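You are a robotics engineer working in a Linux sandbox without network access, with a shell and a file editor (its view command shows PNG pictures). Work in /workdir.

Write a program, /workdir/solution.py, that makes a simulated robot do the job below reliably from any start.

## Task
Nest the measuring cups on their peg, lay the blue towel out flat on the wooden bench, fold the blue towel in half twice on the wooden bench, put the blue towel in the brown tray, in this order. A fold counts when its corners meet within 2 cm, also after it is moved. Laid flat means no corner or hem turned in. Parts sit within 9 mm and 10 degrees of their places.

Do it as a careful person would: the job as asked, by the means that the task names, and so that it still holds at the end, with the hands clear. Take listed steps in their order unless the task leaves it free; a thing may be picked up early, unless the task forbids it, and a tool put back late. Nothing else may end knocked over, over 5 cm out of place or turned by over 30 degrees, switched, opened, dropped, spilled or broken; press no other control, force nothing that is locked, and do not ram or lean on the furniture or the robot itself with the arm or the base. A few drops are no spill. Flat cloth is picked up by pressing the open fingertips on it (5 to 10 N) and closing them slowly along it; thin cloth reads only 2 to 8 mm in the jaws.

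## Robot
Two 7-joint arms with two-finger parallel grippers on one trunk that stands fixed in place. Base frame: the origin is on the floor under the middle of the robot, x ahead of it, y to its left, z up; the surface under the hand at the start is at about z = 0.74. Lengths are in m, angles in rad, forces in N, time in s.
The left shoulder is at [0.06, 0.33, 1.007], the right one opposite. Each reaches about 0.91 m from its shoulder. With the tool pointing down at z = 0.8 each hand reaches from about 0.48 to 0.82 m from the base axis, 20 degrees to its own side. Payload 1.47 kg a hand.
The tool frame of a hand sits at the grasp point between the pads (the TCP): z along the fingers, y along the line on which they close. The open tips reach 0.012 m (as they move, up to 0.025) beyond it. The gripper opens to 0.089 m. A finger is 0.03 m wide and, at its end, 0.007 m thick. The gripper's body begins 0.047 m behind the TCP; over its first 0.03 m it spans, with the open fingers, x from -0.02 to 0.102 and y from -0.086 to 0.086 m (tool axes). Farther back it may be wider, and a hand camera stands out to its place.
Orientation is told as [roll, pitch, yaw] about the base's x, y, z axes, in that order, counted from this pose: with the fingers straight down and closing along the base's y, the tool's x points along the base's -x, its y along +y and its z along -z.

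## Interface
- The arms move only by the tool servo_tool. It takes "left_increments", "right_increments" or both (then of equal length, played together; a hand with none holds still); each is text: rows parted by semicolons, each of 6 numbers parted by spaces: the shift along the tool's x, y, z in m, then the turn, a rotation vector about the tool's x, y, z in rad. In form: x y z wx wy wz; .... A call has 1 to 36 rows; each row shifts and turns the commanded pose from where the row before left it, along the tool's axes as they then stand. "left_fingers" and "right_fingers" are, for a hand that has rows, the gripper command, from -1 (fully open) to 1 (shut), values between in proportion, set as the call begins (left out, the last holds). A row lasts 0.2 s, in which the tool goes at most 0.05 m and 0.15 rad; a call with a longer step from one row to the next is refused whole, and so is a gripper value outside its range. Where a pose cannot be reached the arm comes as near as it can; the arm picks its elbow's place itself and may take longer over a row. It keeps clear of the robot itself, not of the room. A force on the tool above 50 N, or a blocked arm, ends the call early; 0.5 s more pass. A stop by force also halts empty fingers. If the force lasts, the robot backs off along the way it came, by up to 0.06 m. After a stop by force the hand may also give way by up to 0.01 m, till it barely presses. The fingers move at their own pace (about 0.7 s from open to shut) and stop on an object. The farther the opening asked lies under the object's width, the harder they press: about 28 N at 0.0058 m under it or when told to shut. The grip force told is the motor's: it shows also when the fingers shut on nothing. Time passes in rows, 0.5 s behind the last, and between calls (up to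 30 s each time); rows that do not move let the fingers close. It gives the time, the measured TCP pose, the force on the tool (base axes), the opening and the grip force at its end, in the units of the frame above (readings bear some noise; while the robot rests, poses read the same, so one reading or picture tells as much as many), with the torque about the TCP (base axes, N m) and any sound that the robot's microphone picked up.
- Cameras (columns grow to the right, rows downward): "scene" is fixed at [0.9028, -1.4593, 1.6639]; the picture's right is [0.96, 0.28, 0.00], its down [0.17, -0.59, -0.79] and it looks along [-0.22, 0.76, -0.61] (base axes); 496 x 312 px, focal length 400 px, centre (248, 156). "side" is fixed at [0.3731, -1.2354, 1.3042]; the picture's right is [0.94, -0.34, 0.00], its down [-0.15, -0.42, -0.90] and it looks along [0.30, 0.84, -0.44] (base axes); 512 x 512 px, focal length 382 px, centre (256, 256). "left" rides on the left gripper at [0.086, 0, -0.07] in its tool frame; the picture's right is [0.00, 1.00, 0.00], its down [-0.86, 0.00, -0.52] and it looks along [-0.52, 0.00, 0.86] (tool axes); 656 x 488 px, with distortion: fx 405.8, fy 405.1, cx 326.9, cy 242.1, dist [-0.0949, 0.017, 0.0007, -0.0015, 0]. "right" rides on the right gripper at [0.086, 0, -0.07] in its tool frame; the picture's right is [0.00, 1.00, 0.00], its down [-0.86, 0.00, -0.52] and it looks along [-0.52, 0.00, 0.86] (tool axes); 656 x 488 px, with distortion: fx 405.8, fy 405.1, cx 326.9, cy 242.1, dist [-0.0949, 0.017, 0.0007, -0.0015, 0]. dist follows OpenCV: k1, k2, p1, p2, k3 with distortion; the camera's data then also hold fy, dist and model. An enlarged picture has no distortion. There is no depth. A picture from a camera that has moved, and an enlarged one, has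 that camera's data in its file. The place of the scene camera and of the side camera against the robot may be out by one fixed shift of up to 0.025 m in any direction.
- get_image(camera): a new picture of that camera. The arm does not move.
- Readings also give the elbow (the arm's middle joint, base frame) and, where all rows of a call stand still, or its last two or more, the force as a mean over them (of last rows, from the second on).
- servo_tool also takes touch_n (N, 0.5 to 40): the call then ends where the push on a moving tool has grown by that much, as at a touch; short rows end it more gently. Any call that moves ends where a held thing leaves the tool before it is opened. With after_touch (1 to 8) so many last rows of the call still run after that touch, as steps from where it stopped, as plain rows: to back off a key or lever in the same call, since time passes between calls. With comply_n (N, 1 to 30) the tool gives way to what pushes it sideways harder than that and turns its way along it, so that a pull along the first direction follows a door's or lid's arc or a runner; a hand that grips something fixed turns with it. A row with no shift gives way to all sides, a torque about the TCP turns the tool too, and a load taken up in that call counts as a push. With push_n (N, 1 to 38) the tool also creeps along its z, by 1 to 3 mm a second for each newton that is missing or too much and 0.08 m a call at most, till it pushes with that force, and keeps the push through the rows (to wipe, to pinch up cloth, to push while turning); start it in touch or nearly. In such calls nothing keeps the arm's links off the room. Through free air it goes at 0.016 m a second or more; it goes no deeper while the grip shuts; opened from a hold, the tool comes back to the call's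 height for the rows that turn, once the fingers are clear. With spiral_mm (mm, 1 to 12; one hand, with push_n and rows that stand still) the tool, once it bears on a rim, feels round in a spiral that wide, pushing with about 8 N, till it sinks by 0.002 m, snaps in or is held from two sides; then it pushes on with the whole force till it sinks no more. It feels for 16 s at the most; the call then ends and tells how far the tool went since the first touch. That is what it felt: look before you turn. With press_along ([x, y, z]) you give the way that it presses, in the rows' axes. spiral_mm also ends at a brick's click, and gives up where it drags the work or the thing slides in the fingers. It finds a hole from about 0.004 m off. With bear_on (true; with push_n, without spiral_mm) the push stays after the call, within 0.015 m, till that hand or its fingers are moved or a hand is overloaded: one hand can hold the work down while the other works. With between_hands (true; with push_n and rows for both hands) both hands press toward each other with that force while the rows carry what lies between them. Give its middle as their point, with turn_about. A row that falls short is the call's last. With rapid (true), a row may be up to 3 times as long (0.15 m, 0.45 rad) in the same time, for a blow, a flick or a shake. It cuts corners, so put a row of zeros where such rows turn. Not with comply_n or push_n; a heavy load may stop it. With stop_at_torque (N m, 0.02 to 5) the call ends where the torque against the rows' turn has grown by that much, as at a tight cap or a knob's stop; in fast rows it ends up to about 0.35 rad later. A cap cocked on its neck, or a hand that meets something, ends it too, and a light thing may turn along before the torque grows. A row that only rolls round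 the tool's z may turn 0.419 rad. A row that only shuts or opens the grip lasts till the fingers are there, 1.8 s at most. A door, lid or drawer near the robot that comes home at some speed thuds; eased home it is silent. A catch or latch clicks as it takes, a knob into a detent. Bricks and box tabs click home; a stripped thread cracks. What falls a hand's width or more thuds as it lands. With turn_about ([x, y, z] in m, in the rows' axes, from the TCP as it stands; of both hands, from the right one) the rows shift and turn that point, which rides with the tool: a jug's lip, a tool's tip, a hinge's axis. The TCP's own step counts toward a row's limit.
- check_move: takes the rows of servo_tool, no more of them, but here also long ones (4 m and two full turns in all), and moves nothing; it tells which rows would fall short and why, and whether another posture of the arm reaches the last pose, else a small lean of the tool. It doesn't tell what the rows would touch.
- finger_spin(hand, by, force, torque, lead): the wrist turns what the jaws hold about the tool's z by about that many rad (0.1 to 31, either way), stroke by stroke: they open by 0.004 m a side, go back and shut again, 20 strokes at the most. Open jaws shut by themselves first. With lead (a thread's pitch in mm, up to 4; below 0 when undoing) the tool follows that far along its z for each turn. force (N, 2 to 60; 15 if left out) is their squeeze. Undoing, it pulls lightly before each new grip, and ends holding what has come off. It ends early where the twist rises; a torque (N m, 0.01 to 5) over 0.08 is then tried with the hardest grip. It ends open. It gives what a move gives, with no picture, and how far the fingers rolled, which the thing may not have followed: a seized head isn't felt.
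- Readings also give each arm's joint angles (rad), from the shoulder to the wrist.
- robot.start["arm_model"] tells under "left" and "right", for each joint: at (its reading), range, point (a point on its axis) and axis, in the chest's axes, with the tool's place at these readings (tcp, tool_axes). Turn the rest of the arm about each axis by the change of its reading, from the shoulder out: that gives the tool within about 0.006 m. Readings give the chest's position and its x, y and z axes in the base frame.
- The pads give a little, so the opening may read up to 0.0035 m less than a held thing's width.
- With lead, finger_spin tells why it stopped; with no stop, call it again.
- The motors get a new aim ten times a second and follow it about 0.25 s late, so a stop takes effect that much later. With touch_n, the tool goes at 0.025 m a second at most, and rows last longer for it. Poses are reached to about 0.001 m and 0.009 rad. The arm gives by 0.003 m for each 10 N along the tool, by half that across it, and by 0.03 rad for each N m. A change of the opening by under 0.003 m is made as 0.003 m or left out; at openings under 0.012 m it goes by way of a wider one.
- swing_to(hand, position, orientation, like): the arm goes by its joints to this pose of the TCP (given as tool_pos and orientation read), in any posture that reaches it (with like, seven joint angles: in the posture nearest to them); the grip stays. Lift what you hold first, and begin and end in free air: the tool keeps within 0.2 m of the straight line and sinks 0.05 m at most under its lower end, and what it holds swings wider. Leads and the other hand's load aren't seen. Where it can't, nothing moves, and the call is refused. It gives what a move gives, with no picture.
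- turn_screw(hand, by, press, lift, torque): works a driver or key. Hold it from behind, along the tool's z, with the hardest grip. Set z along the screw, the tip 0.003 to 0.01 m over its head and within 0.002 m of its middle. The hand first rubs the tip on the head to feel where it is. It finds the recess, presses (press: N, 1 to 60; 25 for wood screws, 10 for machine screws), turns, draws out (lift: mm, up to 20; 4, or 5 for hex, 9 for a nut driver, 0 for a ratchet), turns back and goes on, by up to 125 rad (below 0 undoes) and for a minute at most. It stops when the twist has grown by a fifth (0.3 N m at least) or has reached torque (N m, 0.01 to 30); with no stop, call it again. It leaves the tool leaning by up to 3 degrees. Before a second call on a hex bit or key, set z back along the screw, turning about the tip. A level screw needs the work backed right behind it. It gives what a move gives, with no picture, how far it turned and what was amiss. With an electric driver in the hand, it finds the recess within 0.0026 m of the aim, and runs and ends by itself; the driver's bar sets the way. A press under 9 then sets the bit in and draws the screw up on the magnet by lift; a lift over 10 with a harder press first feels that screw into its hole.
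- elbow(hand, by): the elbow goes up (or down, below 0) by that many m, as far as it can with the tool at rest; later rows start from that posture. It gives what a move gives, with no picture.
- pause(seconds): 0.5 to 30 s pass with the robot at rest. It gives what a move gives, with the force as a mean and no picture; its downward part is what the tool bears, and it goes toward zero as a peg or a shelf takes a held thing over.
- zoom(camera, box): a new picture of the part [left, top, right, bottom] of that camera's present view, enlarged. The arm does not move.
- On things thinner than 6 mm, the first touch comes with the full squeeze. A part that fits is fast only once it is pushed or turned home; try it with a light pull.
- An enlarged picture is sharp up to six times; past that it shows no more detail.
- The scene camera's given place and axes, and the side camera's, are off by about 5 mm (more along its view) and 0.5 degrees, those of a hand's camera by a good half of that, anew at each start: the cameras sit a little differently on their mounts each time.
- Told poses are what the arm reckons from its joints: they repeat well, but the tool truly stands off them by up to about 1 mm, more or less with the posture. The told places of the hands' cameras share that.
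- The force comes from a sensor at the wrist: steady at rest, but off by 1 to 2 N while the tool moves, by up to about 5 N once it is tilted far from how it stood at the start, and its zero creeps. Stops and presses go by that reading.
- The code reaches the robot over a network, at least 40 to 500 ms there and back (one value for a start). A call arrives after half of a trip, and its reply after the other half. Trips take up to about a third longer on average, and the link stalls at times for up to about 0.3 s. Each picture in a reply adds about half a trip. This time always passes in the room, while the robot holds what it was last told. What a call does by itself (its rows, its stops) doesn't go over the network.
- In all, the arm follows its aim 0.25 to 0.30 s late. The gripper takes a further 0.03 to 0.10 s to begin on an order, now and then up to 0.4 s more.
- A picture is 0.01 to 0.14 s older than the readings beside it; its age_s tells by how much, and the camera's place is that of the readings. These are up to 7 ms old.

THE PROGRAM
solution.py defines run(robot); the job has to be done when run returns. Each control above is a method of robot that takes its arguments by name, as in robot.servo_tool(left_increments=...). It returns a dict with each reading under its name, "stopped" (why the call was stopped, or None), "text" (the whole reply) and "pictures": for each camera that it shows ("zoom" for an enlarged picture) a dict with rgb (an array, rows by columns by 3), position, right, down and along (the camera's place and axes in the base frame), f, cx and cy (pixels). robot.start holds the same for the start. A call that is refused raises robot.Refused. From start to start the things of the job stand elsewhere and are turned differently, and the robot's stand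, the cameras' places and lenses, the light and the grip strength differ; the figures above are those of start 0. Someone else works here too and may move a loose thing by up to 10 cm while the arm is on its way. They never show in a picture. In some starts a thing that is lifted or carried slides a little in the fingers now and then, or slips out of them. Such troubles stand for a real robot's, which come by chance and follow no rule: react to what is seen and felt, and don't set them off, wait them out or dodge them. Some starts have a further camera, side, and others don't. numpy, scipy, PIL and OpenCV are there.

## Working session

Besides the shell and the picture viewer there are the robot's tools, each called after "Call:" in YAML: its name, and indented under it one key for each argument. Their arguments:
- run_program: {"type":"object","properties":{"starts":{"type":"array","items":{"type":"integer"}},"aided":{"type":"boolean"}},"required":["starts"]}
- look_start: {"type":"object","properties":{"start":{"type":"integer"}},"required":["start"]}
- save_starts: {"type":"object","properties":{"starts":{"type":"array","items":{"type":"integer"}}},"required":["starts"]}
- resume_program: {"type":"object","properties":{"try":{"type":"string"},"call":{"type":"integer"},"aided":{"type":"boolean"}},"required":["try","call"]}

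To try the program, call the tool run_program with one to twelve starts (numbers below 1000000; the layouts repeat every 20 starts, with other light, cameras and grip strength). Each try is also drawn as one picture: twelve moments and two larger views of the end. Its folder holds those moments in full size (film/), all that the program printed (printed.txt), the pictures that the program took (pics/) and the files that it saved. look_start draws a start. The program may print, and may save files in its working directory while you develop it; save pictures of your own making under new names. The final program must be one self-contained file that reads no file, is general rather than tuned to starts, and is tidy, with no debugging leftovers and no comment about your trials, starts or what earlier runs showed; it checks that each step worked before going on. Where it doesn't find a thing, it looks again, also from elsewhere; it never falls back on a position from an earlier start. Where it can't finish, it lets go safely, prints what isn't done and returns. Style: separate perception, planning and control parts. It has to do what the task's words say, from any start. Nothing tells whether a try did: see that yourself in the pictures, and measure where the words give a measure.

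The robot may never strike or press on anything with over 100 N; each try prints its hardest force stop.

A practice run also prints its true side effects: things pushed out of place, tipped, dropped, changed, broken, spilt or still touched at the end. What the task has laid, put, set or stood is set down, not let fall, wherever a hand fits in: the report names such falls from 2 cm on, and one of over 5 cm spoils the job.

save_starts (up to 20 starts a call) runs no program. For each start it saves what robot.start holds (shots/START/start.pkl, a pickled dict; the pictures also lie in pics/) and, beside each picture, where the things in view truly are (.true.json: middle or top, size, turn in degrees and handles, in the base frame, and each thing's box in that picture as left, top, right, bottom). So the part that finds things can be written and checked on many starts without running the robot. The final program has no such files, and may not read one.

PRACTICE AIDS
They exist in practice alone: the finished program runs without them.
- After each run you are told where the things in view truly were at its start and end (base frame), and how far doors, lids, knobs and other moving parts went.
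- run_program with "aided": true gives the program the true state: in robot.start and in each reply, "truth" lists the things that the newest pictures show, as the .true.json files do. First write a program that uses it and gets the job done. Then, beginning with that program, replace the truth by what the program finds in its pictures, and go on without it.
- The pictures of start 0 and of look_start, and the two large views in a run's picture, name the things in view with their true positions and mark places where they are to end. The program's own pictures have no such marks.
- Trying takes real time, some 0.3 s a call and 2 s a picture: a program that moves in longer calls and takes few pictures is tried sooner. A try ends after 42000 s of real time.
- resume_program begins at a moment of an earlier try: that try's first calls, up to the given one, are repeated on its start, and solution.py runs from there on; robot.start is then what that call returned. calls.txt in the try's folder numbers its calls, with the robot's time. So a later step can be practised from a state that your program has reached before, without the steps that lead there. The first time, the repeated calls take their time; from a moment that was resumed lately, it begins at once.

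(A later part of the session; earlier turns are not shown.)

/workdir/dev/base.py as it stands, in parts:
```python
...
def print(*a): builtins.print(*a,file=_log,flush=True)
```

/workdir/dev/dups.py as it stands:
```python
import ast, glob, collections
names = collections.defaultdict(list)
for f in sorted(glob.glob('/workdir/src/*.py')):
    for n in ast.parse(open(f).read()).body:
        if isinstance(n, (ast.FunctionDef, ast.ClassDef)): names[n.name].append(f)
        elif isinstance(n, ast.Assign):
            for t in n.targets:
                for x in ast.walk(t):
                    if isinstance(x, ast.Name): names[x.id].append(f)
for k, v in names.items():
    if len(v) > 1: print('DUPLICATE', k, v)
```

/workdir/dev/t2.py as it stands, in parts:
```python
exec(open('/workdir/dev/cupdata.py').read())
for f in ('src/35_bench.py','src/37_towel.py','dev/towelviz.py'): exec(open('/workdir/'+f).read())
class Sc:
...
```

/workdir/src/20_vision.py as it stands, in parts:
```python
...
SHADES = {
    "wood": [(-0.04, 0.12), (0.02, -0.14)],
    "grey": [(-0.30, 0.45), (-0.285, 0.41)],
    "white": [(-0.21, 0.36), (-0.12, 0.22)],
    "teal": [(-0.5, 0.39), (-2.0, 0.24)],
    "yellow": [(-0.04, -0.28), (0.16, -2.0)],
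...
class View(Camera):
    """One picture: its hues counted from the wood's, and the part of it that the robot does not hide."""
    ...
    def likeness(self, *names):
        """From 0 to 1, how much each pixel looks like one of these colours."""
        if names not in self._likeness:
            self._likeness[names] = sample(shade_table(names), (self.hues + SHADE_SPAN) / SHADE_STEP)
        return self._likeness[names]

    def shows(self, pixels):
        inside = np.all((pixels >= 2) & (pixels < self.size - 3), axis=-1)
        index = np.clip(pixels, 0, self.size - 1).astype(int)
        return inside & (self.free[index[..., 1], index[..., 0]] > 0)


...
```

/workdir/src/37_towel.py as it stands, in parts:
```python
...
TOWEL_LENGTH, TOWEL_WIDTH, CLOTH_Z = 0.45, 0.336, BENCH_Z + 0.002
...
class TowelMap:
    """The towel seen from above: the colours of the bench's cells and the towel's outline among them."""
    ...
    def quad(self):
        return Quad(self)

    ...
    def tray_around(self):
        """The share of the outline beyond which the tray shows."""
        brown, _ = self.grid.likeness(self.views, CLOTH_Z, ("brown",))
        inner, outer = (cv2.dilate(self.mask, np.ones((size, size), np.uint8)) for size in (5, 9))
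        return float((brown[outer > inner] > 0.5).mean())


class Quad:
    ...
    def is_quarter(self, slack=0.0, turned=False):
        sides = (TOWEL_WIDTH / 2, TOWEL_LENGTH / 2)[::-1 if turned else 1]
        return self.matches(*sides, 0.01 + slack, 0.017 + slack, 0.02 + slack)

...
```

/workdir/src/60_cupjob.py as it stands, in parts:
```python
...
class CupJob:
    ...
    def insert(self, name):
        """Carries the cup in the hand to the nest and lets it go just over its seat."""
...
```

View /workdir/tmp/a.png

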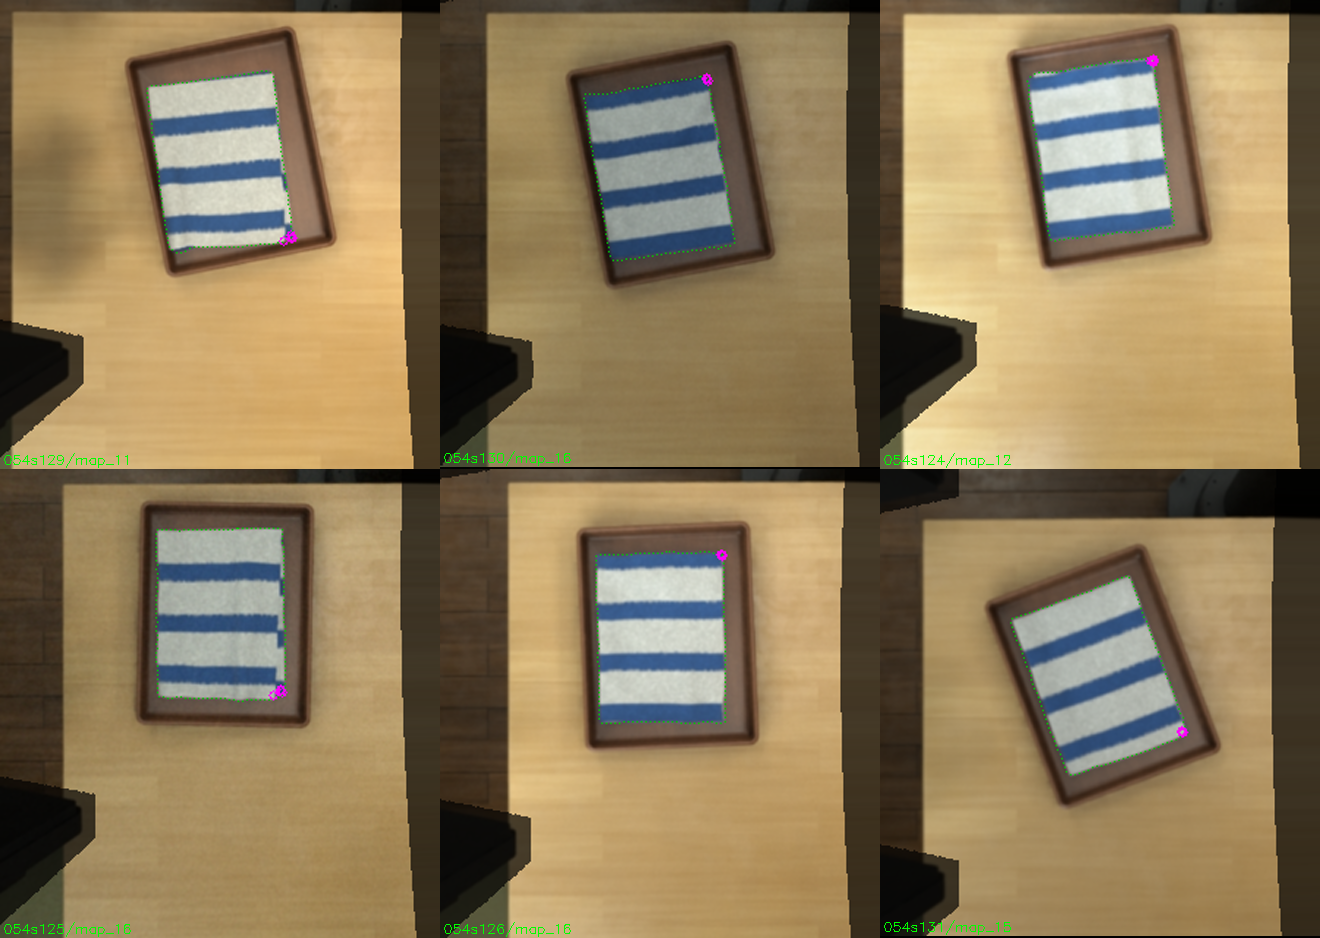

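```bash
cd /workdir && cat src/20_vision.py && cat src/35_bench.py
```

```text
# ----------------------------------------------------------------------------
# Perception: pictures and colours
# ----------------------------------------------------------------------------
# Each colour is a line in the plane of log(red / green) and log(blue / green), counted from the bench's wood.
SHADES = {
    "wood": [(-0.04, 0.12), (0.02, -0.14)],
    "grey": [(-0.30, 0.45), (-0.285, 0.41)],
    "white": [(-0.21, 0.36), (-0.12, 0.22)],
    "teal": [(-0.5, 0.39), (-2.0, 0.24)],
    "yellow": [(-0.04, -0.28), (0.16, -2.0)],
    "pink": [(0.0, 0.44), (1.2, 0.65)],
    "orange": [(0.2, 0.0), (0.3, -0.4), (0.9, -2.0)],
    "brown": [(0.0, 0.26), (0.1, 0.2), (0.16, 0.1)],
    "blue": [(-0.38, 0.62), (-0.8, 0.95)],
}
SHADE_STEP, SHADE_SPAN = 0.01, 2.0


@lru_cache(maxsize=None)
def shade_distances(name):
    """For every hue of the table, how far it lies from this colour's line."""
    steps = np.arange(-SHADE_SPAN, SHADE_SPAN, SHADE_STEP)
    hues, line = np.dstack(np.meshgrid(steps, steps)), np.array(SHADES[name])
    distances = []
    for a, b in zip(line[:-1], line[1:]):
        share = np.clip((hues - a) @ (b - a) / ((b - a) @ (b - a)), 0, 1)
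        distances.append(np.linalg.norm(hues - a - share[..., None] * (b - a), axis=-1))
    return np.min(distances, 0).astype(np.float32)


@lru_cache(maxsize=None)
def shade_table(names):
    """For every hue of the table, from 0 to 1, how much nearer it is to one of these colours than to the rest."""
    own = np.min([shade_distances(name) for name in names], 0)
    rest = np.min([shade_distances(name) for name in SHADES if name not in names], 0)
    return np.clip(0.5 + 1.0 * (rest - own) / (rest + own + 0.01), 0, 1)


def sample(image, pixels):
    """The image's values at a table of pixels."""
    return cv2.remap(image, pixels.astype(np.float32), None, cv2.INTER_LINEAR, borderMode=cv2.BORDER_REPLICATE)


class Camera:
    """A lens at a pose, whose axes are the picture's right, its down and the way it looks."""

    def __init__(self, picture, pose):
        self.pose = pose
        self.focal = np.array([picture["f"], picture.get("fy", picture["f"])])
        self.centre = np.array([picture["cx"], picture["cy"]]) - 0.5
        self.dist = np.array(picture.get("dist", np.zeros(5)), float)
        self.size = np.array(picture["rgb"].shape[1::-1])

    def _distort(self, ideal):
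        k1, k2, p1, p2, k3 = self.dist
        x, y = ideal[..., 0], ideal[..., 1]
        r2 = np.minimum(x * x + y * y, 2.0)
        gain = 1 + r2 * (k1 + r2 * (k2 + r2 * k3))
        return np.stack([x * gain + 2 * p1 * x * y + p2 * (r2 + 2 * x * x),
                         y * gain + 2 * p2 * x * y + p1 * (r2 + 2 * y * y)], -1)

    def flatten(self, points):
        """Points as an ideal camera of focal length 1 would see them."""
        local = (np.asarray(points) - self.pose.place) @ self.pose.axes
        return local[..., :2] / np.maximum(local[..., 2:], 5e-3)

    def project(self, points):
        return self._distort(self.flatten(points)) * self.focal + self.centre

    def rays(self, pixels):
        seen = (np.asarray(pixels, float) - self.centre) / self.focal
        ideal = seen.copy()
        for _ in range(6):
            ideal += seen - self._distort(ideal)
        return np.concatenate([ideal, np.ones_like(ideal[..., :1])], -1) @ self.pose.axes.T

    def on_plane(self, pixels, z):
        rays = self.rays(pixels)
        return self.pose.place + rays * ((z - self.pose.place[2]) / np.minimum(rays[..., 2:], -1e-3))

    def paint(self, parts):
        """The mask of the pixels that these convex bodies cover."""
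        mask = np.zeros(self.size[::-1], np.uint8)
        for part in parts:
            corners = np.clip(self.project(part), -5000, 5000).round().astype(np.int32)
            cv2.fillConvexPoly(mask, cv2.convexHull(corners), 1)
        return mask


def told_pose(picture):
    return Pose(picture["position"], np.array([picture["right"], picture["down"], picture["along"]]).T)


class View(Camera):
    """One picture: its hues counted from the wood's, and the part of it that the robot does not hide."""

    def __init__(self, picture, mount=Pose(), wood=None, hiding=()):
        self.told = told_pose(picture)
        super().__init__(picture, self.told * mount)
        self.rgb = cv2.GaussianBlur(picture["rgb"].astype(np.float32), (0, 0), 0.8)
        logs = np.log(self.rgb + 4)
        self.hues = logs[..., ::2] - logs[..., 1:2]
        self.free = np.ones(self.size[::-1], np.uint8)
        self.hide(hiding)
        self.wood = self._commonest_warm_hue() if wood is None else wood
        self.hues -= self.wood
        self._likeness = {}

    def hide(self, parts):
        self.free &= 1 - cv2.dilate(self.paint(parts), np.ones((7, 7), np.uint8))

    def _commonest_warm_hue(self):
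        lit = self.rgb[..., 1] > 0.5 * np.percentile(self.rgb[..., 1], 90)
        hues = self.hues[lit & (self.free > 0) & (self.hues[..., 0] - self.hues[..., 1] > 0.25)][::5]
        if not len(hues):
            return np.array([0.19, -0.43], np.float32)
        wood = np.median(hues, 0)
        for spread in (0.25, 0.15, 0.1):
            gaps = np.linalg.norm(hues - wood, axis=1)
            wood = np.median(hues[gaps <= max(spread, gaps.min())], 0)
        return wood

    def take_as_wood(self, points):
        """Counts the hues from those at these bare points of the bench."""
        self.hues -= np.median(sample(self.hues, self.project(points)[None])[0], 0)
        self._likeness = {}

    def likeness(self, *names):
        """From 0 to 1, how much each pixel looks like one of these colours."""
        if names not in self._likeness:
            self._likeness[names] = sample(shade_table(names), (self.hues + SHADE_SPAN) / SHADE_STEP)
        return self._likeness[names]

    def shows(self, pixels):
        inside = np.all((pixels >= 2) & (pixels < self.size - 3), axis=-1)
        index = np.clip(pixels, 0, self.size - 1).astype(int)
        return inside & (self.free[index[..., 1], index[..., 0]] > 0)


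# ----------------------------------------------------------------------------
# Perception: fitting a shape to the edges in pictures
# ----------------------------------------------------------------------------
def profiles(image, pixels, normals, reach, step):
    """The image's values along short lines through the pixels, and the offsets at which they are taken."""
    offsets = np.arange(-round(reach / step), round(reach / step) + 1) * step
    return sample(image, pixels[:, None] + offsets[:, None] * normals[:, None]), offsets


def peaks(strength, offsets):
    """Where each row of strength is greatest, between the samples, and how great it is there."""
    rows = np.arange(len(strength))
    best = np.clip(strength.argmax(1), 1, len(offsets) - 2)
    before, at, after = (strength[rows, best + k] for k in (-1, 0, 1))
    part = np.clip(0.5 * (before - after) / np.minimum(before - 2 * at + after, -1e-9), -1, 1)
    return offsets[best] + part * (offsets[1] - offsets[0]), at


def normals_of(camera, points, tangents):
    along = camera.project(points + 1e-4 * tangents) - camera.project(points)
    return np.c_[along[:, 1], -along[:, 0]] / np.maximum(np.linalg.norm(along, axis=1, keepdims=True), 1e-12)


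class Sighting:
    """Points of a thing, in its own frame, and the edges at which a camera sees them."""

    def __init__(self, camera, points, pixels, normals, weights):
        self.camera, self.points, self.pixels, self.normals, self.weights = camera, points, pixels, normals, weights

    def misses(self, pose):
        return ((self.camera.project(pose.apply(self.points)) - self.pixels) * self.normals).sum(1)


def least_misses(misses, weights, tolerance, values, slack):
    """The values, kept within slack of zero, that make the misses least; misses far past the tolerance count little."""
    for _ in range(3):
        miss = misses(values)
        slopes = np.array([misses(values + step) - miss for step in 1e-6 * np.eye(len(values))]).T / 1e-6
        pull = weights / (tolerance ** 2 + miss ** 2)
        values = values - np.linalg.solve((slopes.T * pull) @ slopes + np.diag(slack ** -2.0),
                                          slopes.T @ (pull * miss) + values / slack ** 2)
    return values


def adjust(pose, sightings, tolerance, anchor, slack):
    """Moves a pose so that its points fall on the edges seen, while it keeps within slack of the anchor."""
    def misses(values):
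        moved = anchor.moved(values[:3], values[3:])
        return np.concatenate([sighting.misses(moved) for sighting in sightings])

    values = least_misses(misses, np.concatenate([sighting.weights for sighting in sightings]), tolerance,
                          pose.offset_from(anchor), slack)
    return anchor.moved(values[:3], values[3:])


def finger_edges():
    """Points and tangents of the straight outlines of the open fingers; the finger lies to the tangent's left."""
    pad = FULL_OPENING / 2
    lines = [((0.0128, pad + 0.0035, 0.0132), (0.0128, pad + 0.008, 0.0132), 4),
             ((-0.011, pad, 0.0113), (0.011, pad, 0.0113), 12),
             ((-0.0149, pad, -0.019), (-0.0149, pad, 0.007), 14),
             ((0.0128, pad + 0.0089, 0.011), (0.0128, pad + 0.0089, -0.003), 8),
             ((0.0128, pad + 0.01, -0.009), (0.0128, pad + 0.01, -0.025), 8)]
    points = np.concatenate([np.linspace(start, end, count) for start, end, count in lines])
    tangents = np.concatenate([np.tile(unit(np.subtract(end, start)), (count, 1)) for start, end, count in lines])
    return np.r_[points, points * [1, -1, 1]], np.r_[tangents, tangents * [-1, 1, -1]]


class Mount:
    """How a hand's camera sits off its told pose, found from things of known shape in its pictures."""

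    SLACK = np.array([0.003, 0.003, 0.005, 0.003, 0.003, 0.003])

    def __init__(self, pictures, tools):
        """The pictures show the wide open fingers; tools are the hand's poses as they were taken."""
        grey = np.mean([picture["rgb"].mean(2) for picture in pictures], 0).astype(np.float32)
        grey, self.camera = cv2.GaussianBlur(grey, (0, 0), 0.8), Camera(pictures[0], Pose())
        points, tangents = finger_edges()
        points = np.mean([(told_pose(picture).inverse() * tool).apply(points)
                          for picture, tool in zip(pictures, tools)], 0)
        self.error = Pose()
        for reach in (30, 22, 12, 6, 3, 2):
            pixels = self.camera.project(self.error.apply(points))
            normals = normals_of(self.camera, self.error.apply(points), tangents @ CAMERA.axes)
            values, offsets = profiles(grey, pixels, normals, reach, 0.5)
            offset, rise = peaks(np.gradient(values, axis=1), offsets)
            weights = 0.25 * np.clip(rise / 8, 0, 1) ** 2 * (pixels[:, 1] < self.camera.size[1] - 4)
            self.fingers = Sighting(self.camera, points, pixels + offset[:, None] * normals, normals, weights)
            self.error = adjust(self.error, [self.fingers], max(0.8, reach / 6), Pose(), self.SLACK)

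    @property
    def pose(self):
        return self.error.inverse()

    def refine(self, things, tolerance):
        """Fits the mount along with the poses of things, each given as (pose, anchor, slack, sightings)."""
        def poses(values):
            return [anchor.moved(part[:3], part[3:]) for anchor, part in zip(anchors, values.reshape(-1, 6))]

        def misses(values):
            error, *moved = poses(values)
            return np.concatenate([self.fingers.misses(error)] + [
                sighting.misses(sighting.camera.pose * error * sighting.camera.told.inverse() * pose)
                for pose, thing in zip(moved, things) for sighting in thing[3]])

        unknowns = [(self.error, Pose(), self.SLACK)] + [thing[:3] for thing in things]
        anchors = [anchor for _, anchor, _ in unknowns]
        weights = [self.fingers.weights] + [0.25 * sighting.weights for thing in things for sighting in thing[3]]
        self.error, *moved = poses(least_misses(
            misses, np.concatenate(weights), tolerance,
            np.concatenate([pose.offset_from(anchor) for pose, anchor, _ in unknowns]),
            np.concatenate([slack for _, _, slack in unknowns])))
        return moved


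# ----------------------------------------------------------------------------
# Perception: the bench from above
# ----------------------------------------------------------------------------
BOARD_SIZE, TRAY_SIZE, TRAY_HEIGHT, TRAY_FLOOR = (0.36, 0.23), (0.29, 0.225), 0.035, 0.006


class Grid:
    """A level map of the bench: rows run along x and columns along y."""

    def __init__(self, step, low=(0.1, -0.8), high=(1.1, 0.75)):
        self.step, self.low = step, np.array(low)
        self.xy = np.dstack(np.meshgrid(*(np.arange(a, b, step) for a, b in zip(low, high)), indexing="ij"))

    def cells(self, xy):
        """Plane points as (column, row)."""
        return ((np.asarray(xy)[..., :2] - self.low) / self.step)[..., ::-1]

    def points(self, cells):
        return np.asarray(cells, float)[..., ::-1] * self.step + self.low

    def likeness(self, views, z, *colours):
        """For each group of colours, the mean likeness of the cells at this height; then how many views show them."""
        points = np.dstack([self.xy, np.full(self.xy.shape[:2], z)])
        sums, count = np.zeros((len(colours),) + points.shape[:2], np.float32), np.zeros(points.shape[:2], np.float32)
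        for view in views:
            pixels = view.project(points)
            shown = view.shows(pixels) & ((points - view.pose.place) @ view.pose.axes[:, 2] > 0.05)
            sums += [sample(view.likeness(*names), pixels) * shown for names in colours]
            count += shown
        return (*(sums / np.maximum(count, 1)), count)


class Rectangle:
    """A rectangle in the plane: its middle, the heading of its first side, and the lengths of both."""

    def __init__(self, middle, angle, size):
        self.middle, self.angle, self.size = np.array(middle[:2], float), float(angle), np.array(size, float)
        self.axes = np.array([direction(angle), normal(direction(angle))])

    def local(self, points):
        return (np.asarray(points)[..., :2] - self.middle) @ self.axes.T

    def at(self, local):
        return self.middle + np.asarray(local) @ self.axes

    def corners(self):
        return self.at(np.array([[1, 1], [-1, 1], [-1, -1], [1, -1]]) * self.size / 2)

    def border(self):
        return np.linspace(self.corners(), np.roll(self.corners(), 1, 0), 12, endpoint=False).reshape(-1, 2)

    def gap(self, points):
        """How far each point lies outside; below zero inside."""
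        beyond = np.abs(self.local(points)) - self.size / 2
        return np.linalg.norm(np.maximum(beyond, 0), axis=-1) + np.minimum(beyond.max(-1), 0)


def best_rectangle(grid, worth, size, angles):
    """The rectangle of this size that holds the most worth, and its mean worth."""
    best, side = (None, -np.inf), int(np.hypot(*worth.shape))
    window = tuple(int(length / grid.step / 2) * 2 + 1 for length in size)
    for angle in angles:
        frame = Rectangle(grid.xy.mean((0, 1)), angle, size)
        to_cells = np.c_[frame.axes.T[::-1], grid.cells(frame.at(np.full(2, -side / 2 * grid.step)))]
        turned = cv2.warpAffine(worth.astype(np.float32), to_cells, (side, side),
                                flags=cv2.INTER_LINEAR | cv2.WARP_INVERSE_MAP)
        _, mean, _, cell = cv2.minMaxLoc(cv2.blur(turned, window))
        if mean > best[1]:
            best = Rectangle(frame.at((np.array(cell) - side / 2) * grid.step), angle, size), mean
    return best


def find_rectangle(views, colours, z, size):
    """A flat thing of known colours and size on the bench, or None."""
    grid = Grid(0.005)
    own, wood, count = grid.likeness(views, z, colours, ("wood",))
    bare = cv2.morphologyEx((wood > 0.7).astype(np.uint8), cv2.MORPH_OPEN, np.ones((7, 7), np.uint8))
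    bench = cv2.fillConvexPoly(bare.copy(), cv2.convexHull(cv2.findNonZero(bare)), 1) if bare.any() else bare
    worth = np.where(bench, own - 0.3 - 0.7 * wood, -0.5) * (count > 0)
    coarse, mean = best_rectangle(grid, worth, size, np.arange(-np.pi / 2, np.pi / 2, 0.1))
    if mean < 0.08:
        return None
    grid = Grid(0.002, coarse.middle - 0.24, coarse.middle + 0.24)
    own, count = grid.likeness(views, z, colours)
    near = np.abs(coarse.gap(grid.xy)) < 0.03
    return best_rectangle(grid, (own - 0.5) * (count > 0) * near + 0.5 * (coarse.gap(grid.xy) <= -0.03), size,
                          coarse.angle + np.arange(-0.08, 0.09, 0.01))[0]


def find_board(views):
    return find_rectangle(views, ("grey", "white"), BENCH_Z + BOARD_THICK, BOARD_SIZE)


def find_tray(views):
    return find_rectangle(views, ("brown",), BENCH_Z + TRAY_HEIGHT, TRAY_SIZE)


def find_bench_edge(views):
    """How far ahead of the robot the bench begins."""
    grid = Grid(0.003, (0.12, -0.6), (0.42, 0.4))
    wood, count = grid.likeness(views, BENCH_Z, ("wood",))
    share = (wood > 0.6).sum(1) / np.maximum((count > 0).sum(1), 1)
    step = [share[row:row + 6].min() - share[row - 6:row].mean() for row in range(6, len(share) - 6)]
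    return float(grid.xy[6 + np.argmax(step), 0, 0])
```

```bash
cd /workdir && ls runs/054_start129/pics | tr '\n' ' '; echo; ls runs/054_start130/pics | tr '\n' ' '; echo; ls runs/047_start100/pics | tr '\n' ' '; echo; cat tmp/cp.py; cat mkfinal.sh; cat mkt.sh; cat dev/force.py
```

```text
000_left.json 000_left.png 000_right.json 000_right.png 000_scene.json 000_scene.png 000_side.json 000_side.png 001_left.json 001_left.png 002_right.json 002_right.png 004_left.json 004_left.png 005_right.json 005_right.png 008_left.json 008_left.png 009_right.json 009_right.png 011_left.json 011_left.png 012_right.json 012_right.png 016_left.json 016_left.png 020_left.json 020_left.png 025_left.json 025_left.png 027_left.json 027_left.png 030_left.json 030_left.png 037_left.json 037_left.png 040_left.json 040_left.png 043_left.json 043_left.png 048_left.json 048_left.png 051_left.json 051_left.png 053_left.json 053_left.png 060_left.json 060_left.png 063_left.json 063_left.png 066_left.json 066_left.png 071_left.json 071_left.png 074_left.json 074_left.png 076_left.json 076_left.png 084_left.json 084_left.png 086_left.json 086_left.png 089_left.json 089_left.png 091_left.json 091_left.png 094_left.json 094_left.png 101_left.json 101_left.png 111_left.json 111_left.png 117_left.json 117_left.png 122_left.json 122_left.png 124_left.json 124_left.png 127_left.json 127_left.png 133_left.json 133_left.png 136_right.json 136_right.png 138_right.json 138_right.png 153_scene.json 153_scene.png 162_right.json 162_right.png 177_scene.json 177_scene.png 186_right.json 186_right.png 202_right.json 202_right.png 216_scene.json 216_scene.png 224_right.json 224_right.png 239_scene.json 239_scene.png 241_scene.json 241_scene.png 245_right.json 245_right.png 255_right.json 255_right.png 265_right.json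 265_right.png 267_left.json 267_left.png 268_right.json 268_right.png 270_left.json 270_left.png 271_right.json 271_right.png 289_scene.json 289_scene.png 290_scene.json 290_scene.png 291_scene.json 291_scene.png 292_scene.json 292_scene.png 293_zoom.json 293_zoom.png 295_zoom.json 295_zoom.png 301_right.json 301_right.png 304_left.json 304_left.png 305_right.json 305_right.png 323_left.json 323_left.png 327_scene.json 327_scene.png 328_scene.json 328_scene.png 329_scene.json 329_scene.png 330_scene.json 330_scene.png 331_zoom.json 331_zoom.png 333_zoom.json 333_zoom.png 339_right.json 339_right.png 341_right.json 341_right.png 351_right.json 351_right.png 354_zoom.json 354_zoom.png 360_right.json 360_right.png 362_right.json 362_right.png 385_right.json 385_right.png 399_scene.json 399_scene.png 407_right.json 407_right.png 421_scene.json 421_scene.png 429_right.json 429_right.png 443_scene.json 443_scene.png 451_right.json 451_right.png 465_scene.json 465_scene.png 468_scene.json 468_scene.png 469_scene.json 469_scene.png 473_right.json 473_right.png 486_scene.json 486_scene.png 494_right.json 494_right.png 508_scene.json 508_scene.png 516_right.json 516_right.png 538_right.json 538_right.png 552_scene.json 552_scene.png 560_right.json 560_right.png 573_scene.json 573_scene.png 575_scene.json 575_scene.png 576_scene.json 576_scene.png 580_right.json 580_right.png 593_scene.json 593_scene.png 601_right.json 601_right.png 614_scene.json 614_scene.png 622_right.json 622_right.png 636_scene.json 636_scene.png 638_scene.json 638_scene.png 644_right.json 644_right.png 
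000_left.json 000_left.png 000_right.json 000_right.png 000_scene.json 000_scene.png 000_side.json 000_side.png 001_left.json 001_left.png 002_right.json 002_right.png 004_left.json 004_left.png 005_right.json 005_right.png 008_left.json 008_left.png 009_right.json 009_right.png 011_left.json 011_left.png 012_right.json 012_right.png 017_left.json 017_left.png 020_left.json 020_left.png 025_left.json 025_left.png 028_left.json 028_left.png 030_left.json 030_left.png 038_left.json 038_left.png 040_left.json 040_left.png 046_left.json 046_left.png 051_left.json 051_left.png 054_left.json 054_left.png 056_left.json 056_left.png 064_left.json 064_left.png 066_left.json 066_left.png 071_left.json 071_left.png 080_left.json 080_left.png 084_left.json 084_left.png 089_left.json 089_left.png 091_left.json 091_left.png 094_left.json 094_left.png 101_left.json 101_left.png 104_left.json 104_left.png 107_left.json 107_left.png 112_left.json 112_left.png 115_left.json 115_left.png 117_left.json 117_left.png 124_left.json 124_left.png 126_right.json 126_right.png 128_right.json 128_right.png 143_scene.json 143_scene.png 152_right.json 152_right.png 167_scene.json 167_scene.png 176_right.json 176_right.png 178_right.json 178_right.png 192_scene.json 192_scene.png 201_right.json 201_right.png 215_scene.json 215_scene.png 217_scene.json 217_scene.png 218_scene.json 218_scene.png 222_right.json 222_right.png 236_scene.json 236_scene.png 246_right.json 246_right.png 249_right.json 249_right.png 263_scene.json 263_scene.png 271_right.json 271_right.png 273_right.json 273_right.png 287_scene.json 287_scene.png 289_scene.json 289_scene.png 290_scene.json 290_scene.png 294_right.json 294_right.png 303_right.json 303_right.png 313_right.json 313_right.png 315_left.json 315_left.png 316_right.json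 316_right.png 321_left.json 321_left.png 322_right.json 322_right.png 336_scene.json 336_scene.png 338_scene.json 338_scene.png 342_right.json 342_right.png 350_right.json 350_right.png 359_right.json 359_right.png 361_left.json 361_left.png 362_right.json 362_right.png 364_left.json 364_left.png 365_right.json 365_right.png 382_scene.json 382_scene.png 383_scene.json 383_scene.png 384_scene.json 384_scene.png 385_scene.json 385_scene.png 386_zoom.json 386_zoom.png 388_zoom.json 388_zoom.png 396_right.json 396_right.png 398_left.json 398_left.png 399_right.json 399_right.png 420_right.json 420_right.png 424_scene.json 424_scene.png 425_scene.json 425_scene.png 426_scene.json 426_scene.png 427_scene.json 427_scene.png 428_zoom.json 428_zoom.png 430_zoom.json 430_zoom.png 438_right.json 438_right.png 440_right.json 440_right.png 449_right.json 449_right.png 454_zoom.json 454_zoom.png 460_right.json 460_right.png 462_right.json 462_right.png 481_right.json 481_right.png 496_scene.json 496_scene.png 504_right.json 504_right.png 517_scene.json 517_scene.png 525_right.json 525_right.png 548_right.json 548_right.png 564_scene.json 564_scene.png 572_right.json 572_right.png 574_right.json 574_right.png 587_scene.json 587_scene.png 595_right.json 595_right.png 
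000_left.json 000_left.png 000_right.json 000_right.png 000_scene.json 000_scene.png 000_side.json 000_side.png 001_left.json 001_left.png 002_right.json 002_right.png 004_left.json 004_left.png 006_right.json 006_right.png 008_left.json 008_left.png 009_right.json 009_right.png 012_left.json 012_left.png 013_right.json 013_right.png 017_left.json 017_left.png 021_left.json 021_left.png 026_left.json 026_left.png 029_left.json 029_left.png 032_left.json 032_left.png 039_left.json 039_left.png 042_left.json 042_left.png 045_left.json 045_left.png 050_left.json 050_left.png 053_left.json 053_left.png 055_left.json 055_left.png 063_left.json 063_left.png 066_left.json 066_left.png 070_left.json 070_left.png 075_left.json 075_left.png 078_left.json 078_left.png 081_left.json 081_left.png 088_left.json 088_left.png 090_left.json 090_left.png 094_left.json 094_left.png 102_left.json 102_left.png 106_left.json 106_left.png 111_left.json 111_left.png 113_left.json 113_left.png 116_left.json 116_left.png 123_left.json 123_left.png 125_right.json 125_right.png 129_right.json 129_right.png 153_right.json 153_right.png 176_right.json 176_right.png 192_scene.json 192_scene.png 198_right.json 198_right.png 208_right.json 208_right.png 225_scene.json 225_scene.png 229_right.json 229_right.png 231_right.json 231_right.png 240_right.json 240_right.png 242_right.json 242_right.png 251_right.json 251_right.png 253_right.json 253_right.png 255_left.json 255_left.png 256_right.json 256_right.png 259_left.json 259_left.png 260_right.json 260_right.png 281_right.json 281_right.png 286_left.json 286_left.png 287_right.json 287_right.png 315_right.json 315_right.png 317_right.json 317_right.png 334_right.json 334_right.png 
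# usage: cp.py run  -> pairs calls.txt get_image calls with the picture files
import sys,glob
d='/workdir/runs/'+sys.argv[1]
C=[l.split() for l in open(d+'/calls.txt')]
G=[c for c in C if c[-1] in('get_image','zoom')]
P=sorted((f.split('/')[-1] for f in glob.glob(d+'/pics/*.png') if '/000_' not in f),key=lambda f:int(f.split('_')[0]))
print(len(G),len(P)); print(' '.join('%s@%s(%s)'%(p[:-4].replace('_right','r').replace('_left','l'),g[0],g[1].split('.')[0]) for p,g in zip(P,G)))
#!/bin/bash
# builds the tidy program from src alone
cd /workdir; cat src/*.py | grep -v '# DBG$' > solution.py; python3 -m py_compile solution.py && date
python3 dev/dups.py
python3 dev/unused.py
#!/bin/bash
cd /workdir; ./mk.sh src/00* src/20* src/3* src/4* src/50* src/60* src/7* src/90* dev/dbg.py dev/towelviz.py dev/towel_dbg.py "$@"
CAP = [1150]
```

```bash
cd /workdir && sed -n '/^class Eyes/,/^class /p' src/50_control.py; sed -n '/^class Scene/,/^def /p' src/40_plan.py; cat runs/054_start129/pics/360_right.json | head -40; grep -n "def may_be_cloth" -A14 src/*.py
```

```text
class Eyes:
    """Takes pictures with the hands' cameras and keeps what is known about each camera."""

    def __init__(self, arms):
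        self.arms, self.mounts, self.wood = arms, {}, {}
        pictures = arms.state["pictures"]
        self.tool_in_camera = {hand: told_pose(pictures[hand]).inverse() * arms.pose(hand) for hand in HANDS}

    def shoot(self, hand):
        """A raw picture, with the hand's pose and the parts of the robot that may show in it."""
        picture = self.arms.robot.get_image(camera=hand)["pictures"][hand]
        tool = told_pose(picture) * self.tool_in_camera[hand]
        hiding = [tool.apply(part) for part in finger_parts(self.arms.opening(hand))] + self.arms.parts(OTHER[hand])
        ahead = [part for part in hiding if ((part - picture["position"]) @ picture["along"]).min() > 0.01]
        return picture, tool, ahead

    def calibrate(self, hand, shots):
        """Finds a camera's mount and colour cast from shots with open fingers; gives their views."""
        self.mounts[hand] = Mount([shot[0] for shot in shots], [shot[1] for shot in shots])
        self.wood[hand] = np.median([View(picture, hiding=hiding).wood for picture, _, hiding in shots], 0)
        return [self.view(hand, shot) for shot in shots]

    def view(self, hand, shot):
        view = View(shot[0], self.mounts[hand].pose, self.wood[hand], shot[2])
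        view.tool = shot[1]
        return view

    def look(self, hand):
        return self.view(hand, self.shoot(hand))

    def overview(self, bare):
        """A view from the fixed camera; bare is a rectangle of the bench on which nothing lies."""
        picture = self.arms.robot.get_image(camera="scene")["pictures"]["scene"]
        view = View(picture, hiding=self.arms.parts("left") + self.arms.parts("right"))
        view.take_as_wood(np.array([at_height(point, BENCH_Z) for point in bare.border()]))
        return view

    def seek(self, hand, find, places):
        """Looks from over one place after the other till find makes out its thing in the views; else None."""
        views = []
        for place in places:
            self.arms.reach({hand: overhead(self.arms.model[hand], np.asarray(place))}, {hand: FULL_OPENING})
            views.append(self.look(hand))
            thing = find(views)
            if thing:
                return thing
        return None
{"position": [0.4062, -0.3989, 1.3208], "right": [1.0, 0.0032, -0.0009], "down": [0.0033, -0.9836, 0.1801], "along": [-0.0004, -0.1801, -0.9836], "f": 405.8, "cx": 326.9, "cy": 242.1, "fy": 405.1, "dist": [-0.0949, 0.017, 0.0007, -0.0015, 0], "model": "radial", "age_s": 0.107}src/44_plan_towel.py:39:    def may_be_cloth(self, xy):
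src/44_plan_towel.py-40-        return (xy[..., 0] > self.edge) & (self.board.gap(xy) > 0.004)
src/44_plan_towel.py-41-
src/44_plan_towel.py-42-    def floor(self, xy):
src/44_plan_towel.py-43-        """The height over the bench of what bears the cloth at this point."""
src/44_plan_towel.py-44-        return TRAY_FLOOR * (self.tray.gap(xy) < 0) + BOARD_THICK * (self.board.gap(xy) < 0)
src/44_plan_towel.py-45-
src/44_plan_towel.py-46-    def room(self, points):
src/44_plan_towel.py-47-        """The least gap between these points and the tray's rim, the board and the cups."""
src/44_plan_towel.py-48-        rim = np.maximum(np.abs(self.tray.gap(points) + 0.003) - 0.006, points[:, 2] - BENCH_Z - TRAY_HEIGHT)
src/44_plan_towel.py-49-        board = np.maximum(self.board.gap(points), points[:, 2] - BENCH_Z - BOARD_THICK)
src/44_plan_towel.py-50-        return min(gaps.min() for gaps in [rim, board] + [cup_gap(cup, points) - 0.01 for cup in self.cups])
src/44_plan_towel.py-51-
src/44_plan_towel.py-52-    def place(self, wish, angles):
src/44_plan_towel.py-53-        """The rectangle to the left or right of the wished one, at one of these headings, that has room around it."""
```

```bash
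cd /workdir && cat > tmp/around.py <<'EOF'
import sys,glob,json,cv2,numpy as np
sys.path.insert(0,'/workdir')
exec(''.join(l for f in sorted(glob.glob('/workdir/src/*.py')) for l in open(f) if not l.rstrip().endswith('# DBG')))
def load(f):
    d=json.load(open(f[:-4]+'.json')); d['rgb']=cv2.imread(f)[...,::-1]; return d
class S:
    def may_be_cloth(s,xy): return (xy[...,0]>0.24)&(xy[...,1]<0.0)
out=[]
for run in sys.argv[1:]:
  for d in sorted(glob.glob(f'/workdir/runs/{run}_start*')):
    for f in sorted(glob.glob(d+'/pics/*_right.png')):
        j=json.load(open(f[:-4]+'.json'))
        if int(f.split('/')[-1].split('_')[0])<100 or j['position'][2]<1.28 or j['position'][1]>-0.3: continue
        v=View(load(f)); t=TowelMap([v],S())
        if not t.found or not 0.2<t.share<0.33 or t.middle[1]>-0.28: continue
        if not t.quad.is_quarter(0.012,turned=True): continue
        brown,_=t.grid.likeness([v],CLOTH_Z,("brown",))
        res=[]
        inner,outer=(cv2.dilate(t.mask,np.ones((s,s),np.uint8)) for s in (5,9))
        res.append((brown[outer>inner]>0.5).mean())
        for k in (5,7,9):
            near=cv2.dilate(((brown>0.5)&(inner==0)).astype(np.uint8),np.ones((k,k),np.uint8))
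            res.append(near[outer>inner].mean())
        ring=(outer>inner)&(brown<=0.5)
        names=list(SHADES); L=t.grid.likeness([v],CLOTH_Z,*[(n,) for n in names])[:-1]
        what=np.bincount(np.argmax(np.array(L)[:,ring],0),minlength=len(names))
        print(f[14:],np.round(res,2),{n:int(c) for n,c in zip(names,what) if c>15},flush=True)
EOF
python3 tmp/around.py 054 053 047
```

```text
054_start124/pics/363_right.png [0.84 0.95 0.99 1.  ] {'orange': 148}
054_start125/pics/458_right.png [1. 1. 1. 1.] {}
054_start126/pics/432_right.png [0.98 1.   1.   1.  ] {'orange': 17}
054_start127/pics/458_right.png [0.85 0.97 1.   1.  ] {'orange': 138}
054_start128/pics/536_right.png [0.9  0.98 1.   1.  ] {'orange': 88}
054_start129/pics/360_right.png [0.78 0.94 0.99 1.  ] {'orange': 215}
054_start130/pics/460_right.png [0.77 0.98 1.   1.  ] {'orange': 226}
054_start131/pics/430_right.png [1. 1. 1. 1.] {}
054_start133/pics/366_right.png [0.87 0.98 1.   1.  ] {'orange': 121}
054_start134/pics/375_right.png [0.91 1.   1.   1.  ] {'orange': 100}
053_start112/pics/306_right.png [0.98 1.   1.   1.  ] {'wood': 20}
053_start112/pics/310_right.png [0.98 1.   1.   1.  ] {'wood': 16}
053_start112/pics/328_right.png [0.99 1.   1.   1.  ] {}
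053_start112/pics/817_right.png [0.94 1.   1.   1.  ] {'orange': 55}
053_start113/pics/356_right.png [0.85 0.98 1.   1.  ] {'orange': 134}
053_start113/pics/827_right.png [1. 1. 1. 1.] {}
053_start114/pics/377_right.png [0.86 1.   1.   1.  ] {'orange': 147}
053_start114/pics/381_right.png [0.92 1.   1.   1.  ] {'orange': 91}
053_start114/pics/581_right.png [0.99 1.   1.   1.  ] {}
053_start114/pics/585_right.png [1. 1. 1. 1.] {}
053_start115/pics/297_right.png [0.8  0.97 1.   1.  ] {'orange': 201}
053_start115/pics/548_right.png [0.78 0.99 1.   1.  ] {'orange': 219}
053_start115/pics/552_right.png [0.84 1.   1.   1.  ] {'orange': 153}
053_start115/pics/906_right.png [0.99 1.   1.   1.  ] {}
053_start116/pics/450_right.png [0.98 1.   1.   1.  ] {'orange': 19}
053_start116/pics/801_right.png [0.93 1.   1.   1.  ] {'orange': 71}
053_start117/pics/511_right.png [0.92 0.99 1.   1.  ] {'orange': 77}
053_start117/pics/515_right.png [0.96 1.   1.   1.  ] {'orange': 44}
053_start118/pics/387_right.png [1. 1. 1. 1.] {}
053_start118/pics/605_right.png [1. 1. 1. 1.] {}
053_start119/pics/311_right.png [0.93 1.   1.   1.  ] {'orange': 75}
053_start119/pics/315_right.png [0.96 1.   1.   1.  ] {'orange': 39}
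053_start120/pics/340_right.png [0.99 1.   1.   1.  ] {}
053_start120/pics/345_right.png [0.99 1.   1.   1.  ] {}
053_start120/pics/547_right.png [0.99 1.   1.   1.  ] {}
053_start120/pics/551_right.png [0.99 1.   1.   1.  ] {}
053_start121/pics/304_right.png [0.81 0.97 1.   1.  ] {'orange': 185}
053_start121/pics/308_right.png [0.87 1.   1.   1.  ] {'orange': 119}
053_start122/pics/589_right.png [0.89 0.96 0.98 1.  ] {'orange': 96}
053_start122/pics/825_right.png [1. 1. 1. 1.] {}
047_start100/pics/334_right.png [0.99 1.   1.   1.  ] {}
047_start101/pics/393_right.png [0.9  0.99 1.   1.  ] {'orange': 93}
047_start101/pics/951_right.png [1. 1. 1. 1.] {}
047_start102/pics/338_right.png [1. 1. 1. 1.] {}
047_start103/pics/314_right.png [1. 1. 1. 1.] {}
047_start104/pics/297_right.png [1. 1. 1. 1.] {}
047_start105/pics/310_right.png [1. 1. 1. 1.] {}
047_start106/pics/417_right.png [1. 1. 1. 1.] {}
047_start107/pics/329_right.png [1. 1. 1. 1.] {}
047_start108/pics/349_right.png [0.99 1.   1.   1.  ] {}
047_start109/pics/1066_right.png [1. 1. 1. 1.] {}
047_start109/pics/1922_right.png [1. 1. 1. 1.] {}
047_start109/pics/567_right.png [1. 1. 1. 1.] {}
047_start110/pics/281_right.png [1. 1. 1. 1.] {}
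047_start111/pics/433_right.png [1. 1. 1. 1.] {}
```

```bash
cd /workdir && python3 - <<'EOF'
p='src/37_towel.py'; s=open(p).read()
old='''        """The share of the outline beyond which the tray shows."""
        brown, _ = self.grid.likeness(self.views, CLOTH_Z, ("brown",))
'''
new='''        """The share of the outline beyond which the tray shows; its shaded walls look orange."""
        brown, _ = self.grid.likeness(self.views, CLOTH_Z, ("brown", "orange"))
'''
assert old in s; open(p,'w').write(s.replace(old,new))
EOF
cat > tmp/around2.py <<'EOF'
import sys,glob,json,cv2,numpy as np
exec(''.join(l for f in sorted(glob.glob('/workdir/src/*.py')) for l in open(f) if not l.rstrip().endswith('# DBG')))
def load(f):
    d=json.load(open(f[:-4]+'.json')); d['rgb']=cv2.imread(f)[...,::-1]; return d
class S:
    def may_be_cloth(s,xy): return (xy[...,0]>0.24)&(xy[...,1]<0.12)
R={True:[],False:[]}
for run in sys.argv[1:]:
  for d in sorted(glob.glob(f'/workdir/runs/{run}_start*')):
    for f in sorted(glob.glob(d+'/pics/*_right.png')):
        j=json.load(open(f[:-4]+'.json'))
        if int(f.split('/')[-1].split('_')[0])<200 or j['position'][2]<1.28: continue
        v=View(load(f)); t=TowelMap([v],S())
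        if not t.found or not 0.2<t.share<0.33: continue
        tray=t.middle[1]<-0.28
        if not t.quad.is_quarter(0.012,turned=tray): continue
        R[bool(tray)].append(round(t.tray_around(),2))
print('in tray',sorted(R[True])); print('on bench',sorted(R[False]))
EOF
timeout 560 python3 tmp/around2.py 054 053
```

```text
in tray [0.83, 0.85, 0.86, 0.87, 0.88, 0.9, 0.94, 0.95, 0.98, 0.98, 0.98, 0.99, 0.99, 0.99, 1.0, 1.0, 1.0, 1.0, 1.0, 1.0, 1.0, 1.0, 1.0, 1.0, 1.0, 1.0, 1.0, 1.0, 1.0, 1.0, 1.0, 1.0, 1.0, 1.0, 1.0, 1.0, 1.0, 1.0, 1.0, 1.0, 1.0, 1.0, 1.0, 1.0, 1.0, 1.0, 1.0, 1.0, 1.0, 1.0, 1.0, 1.0, 1.0, 1.0, 1.0, 1.0, 1.0, 1.0, 1.0, 1.0, 1.0]
on bench [0.0, 0.0, 0.0, 0.0, 0.0, 0.0, 0.0, 0.0, 0.0, 0.0, 0.0, 0.0, 0.0, 0.0, 0.0, 0.0, 0.0, 0.0, 0.0, 0.0, 0.0, 0.0, 0.0, 0.0, 0.0, 0.0, 0.0, 0.0, 0.0, 0.0, 0.0, 0.0, 0.0, 0.0, 0.0, 0.0, 0.0, 0.0, 0.0, 0.0, 0.0, 0.0, 0.0, 0.0, 0.0, 0.0, 0.0, 0.0]
```

```bash
cd /workdir && sed -i 's/        R\[bool(tray)\].append(round(t.tray_around(),2))/        R[bool(tray)].append(round(t.tray_around(),2))\n        if tray and R[True][-1]<0.97: print(f[14:],j["position"],R[True][-1],flush=True)/' tmp/around2.py && timeout 560 python3 tmp/around2.py 054 053 | cut -c1-150
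```

```text
053_start114/pics/379_right.png [0.4787, 0.0415, 1.3204] 0.9
053_start114/pics/583_right.png [0.4773, 0.0445, 1.3214] 0.85
053_start115/pics/550_right.png [0.4815, 0.0058, 1.3223] 0.88
053_start115/pics/908_right.png [0.4806, 0.0048, 1.3222] 0.94
053_start117/pics/513_right.png [0.4812, -0.0372, 1.3219] 0.86
053_start119/pics/313_right.png [0.5319, -0.0457, 1.3209] 0.83
053_start121/pics/306_right.png [0.5301, -0.0269, 1.3209] 0.87
053_start122/pics/591_right.png [0.4818, -0.087, 1.3213] 0.95
in tray [0.83, 0.85, 0.86, 0.87, 0.88, 0.9, 0.94, 0.95, 0.98, 0.98, 0.98, 0.99, 0.99, 0.99, 1.0, 1.0, 1.0, 1.0, 1.0, 1.0, 1.0, 1.0, 1.0, 1.0, 1.0, 1.0
on bench [0.0, 0.0, 0.0, 0.0, 0.0, 0.0, 0.0, 0.0, 0.0, 0.0, 0.0, 0.0, 0.0, 0.0, 0.0, 0.0, 0.0, 0.0, 0.0, 0.0, 0.0, 0.0, 0.0, 0.0, 0.0, 0.0, 0.0, 0.0, 
```

```bash
cd /workdir && ./mkfinal.sh && python3 dev/fake.py 1 2>&1 | tail -5; grep -c DBG solution.py; wc -l solution.py; awk 'length>120' solution.py | wc -l; grep -nE "open\(|pickle|imwrite|truth" solution.py; mkdir -p src_bak_055 && cp src/*.py src_bak_055/ && cp solution.py src_bak_055/solution_055.txt
```

```text
2600 lines; over 130 wide: 0 over 120: 0
The job is done.
0
2600 solution.py
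0
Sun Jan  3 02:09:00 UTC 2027
```

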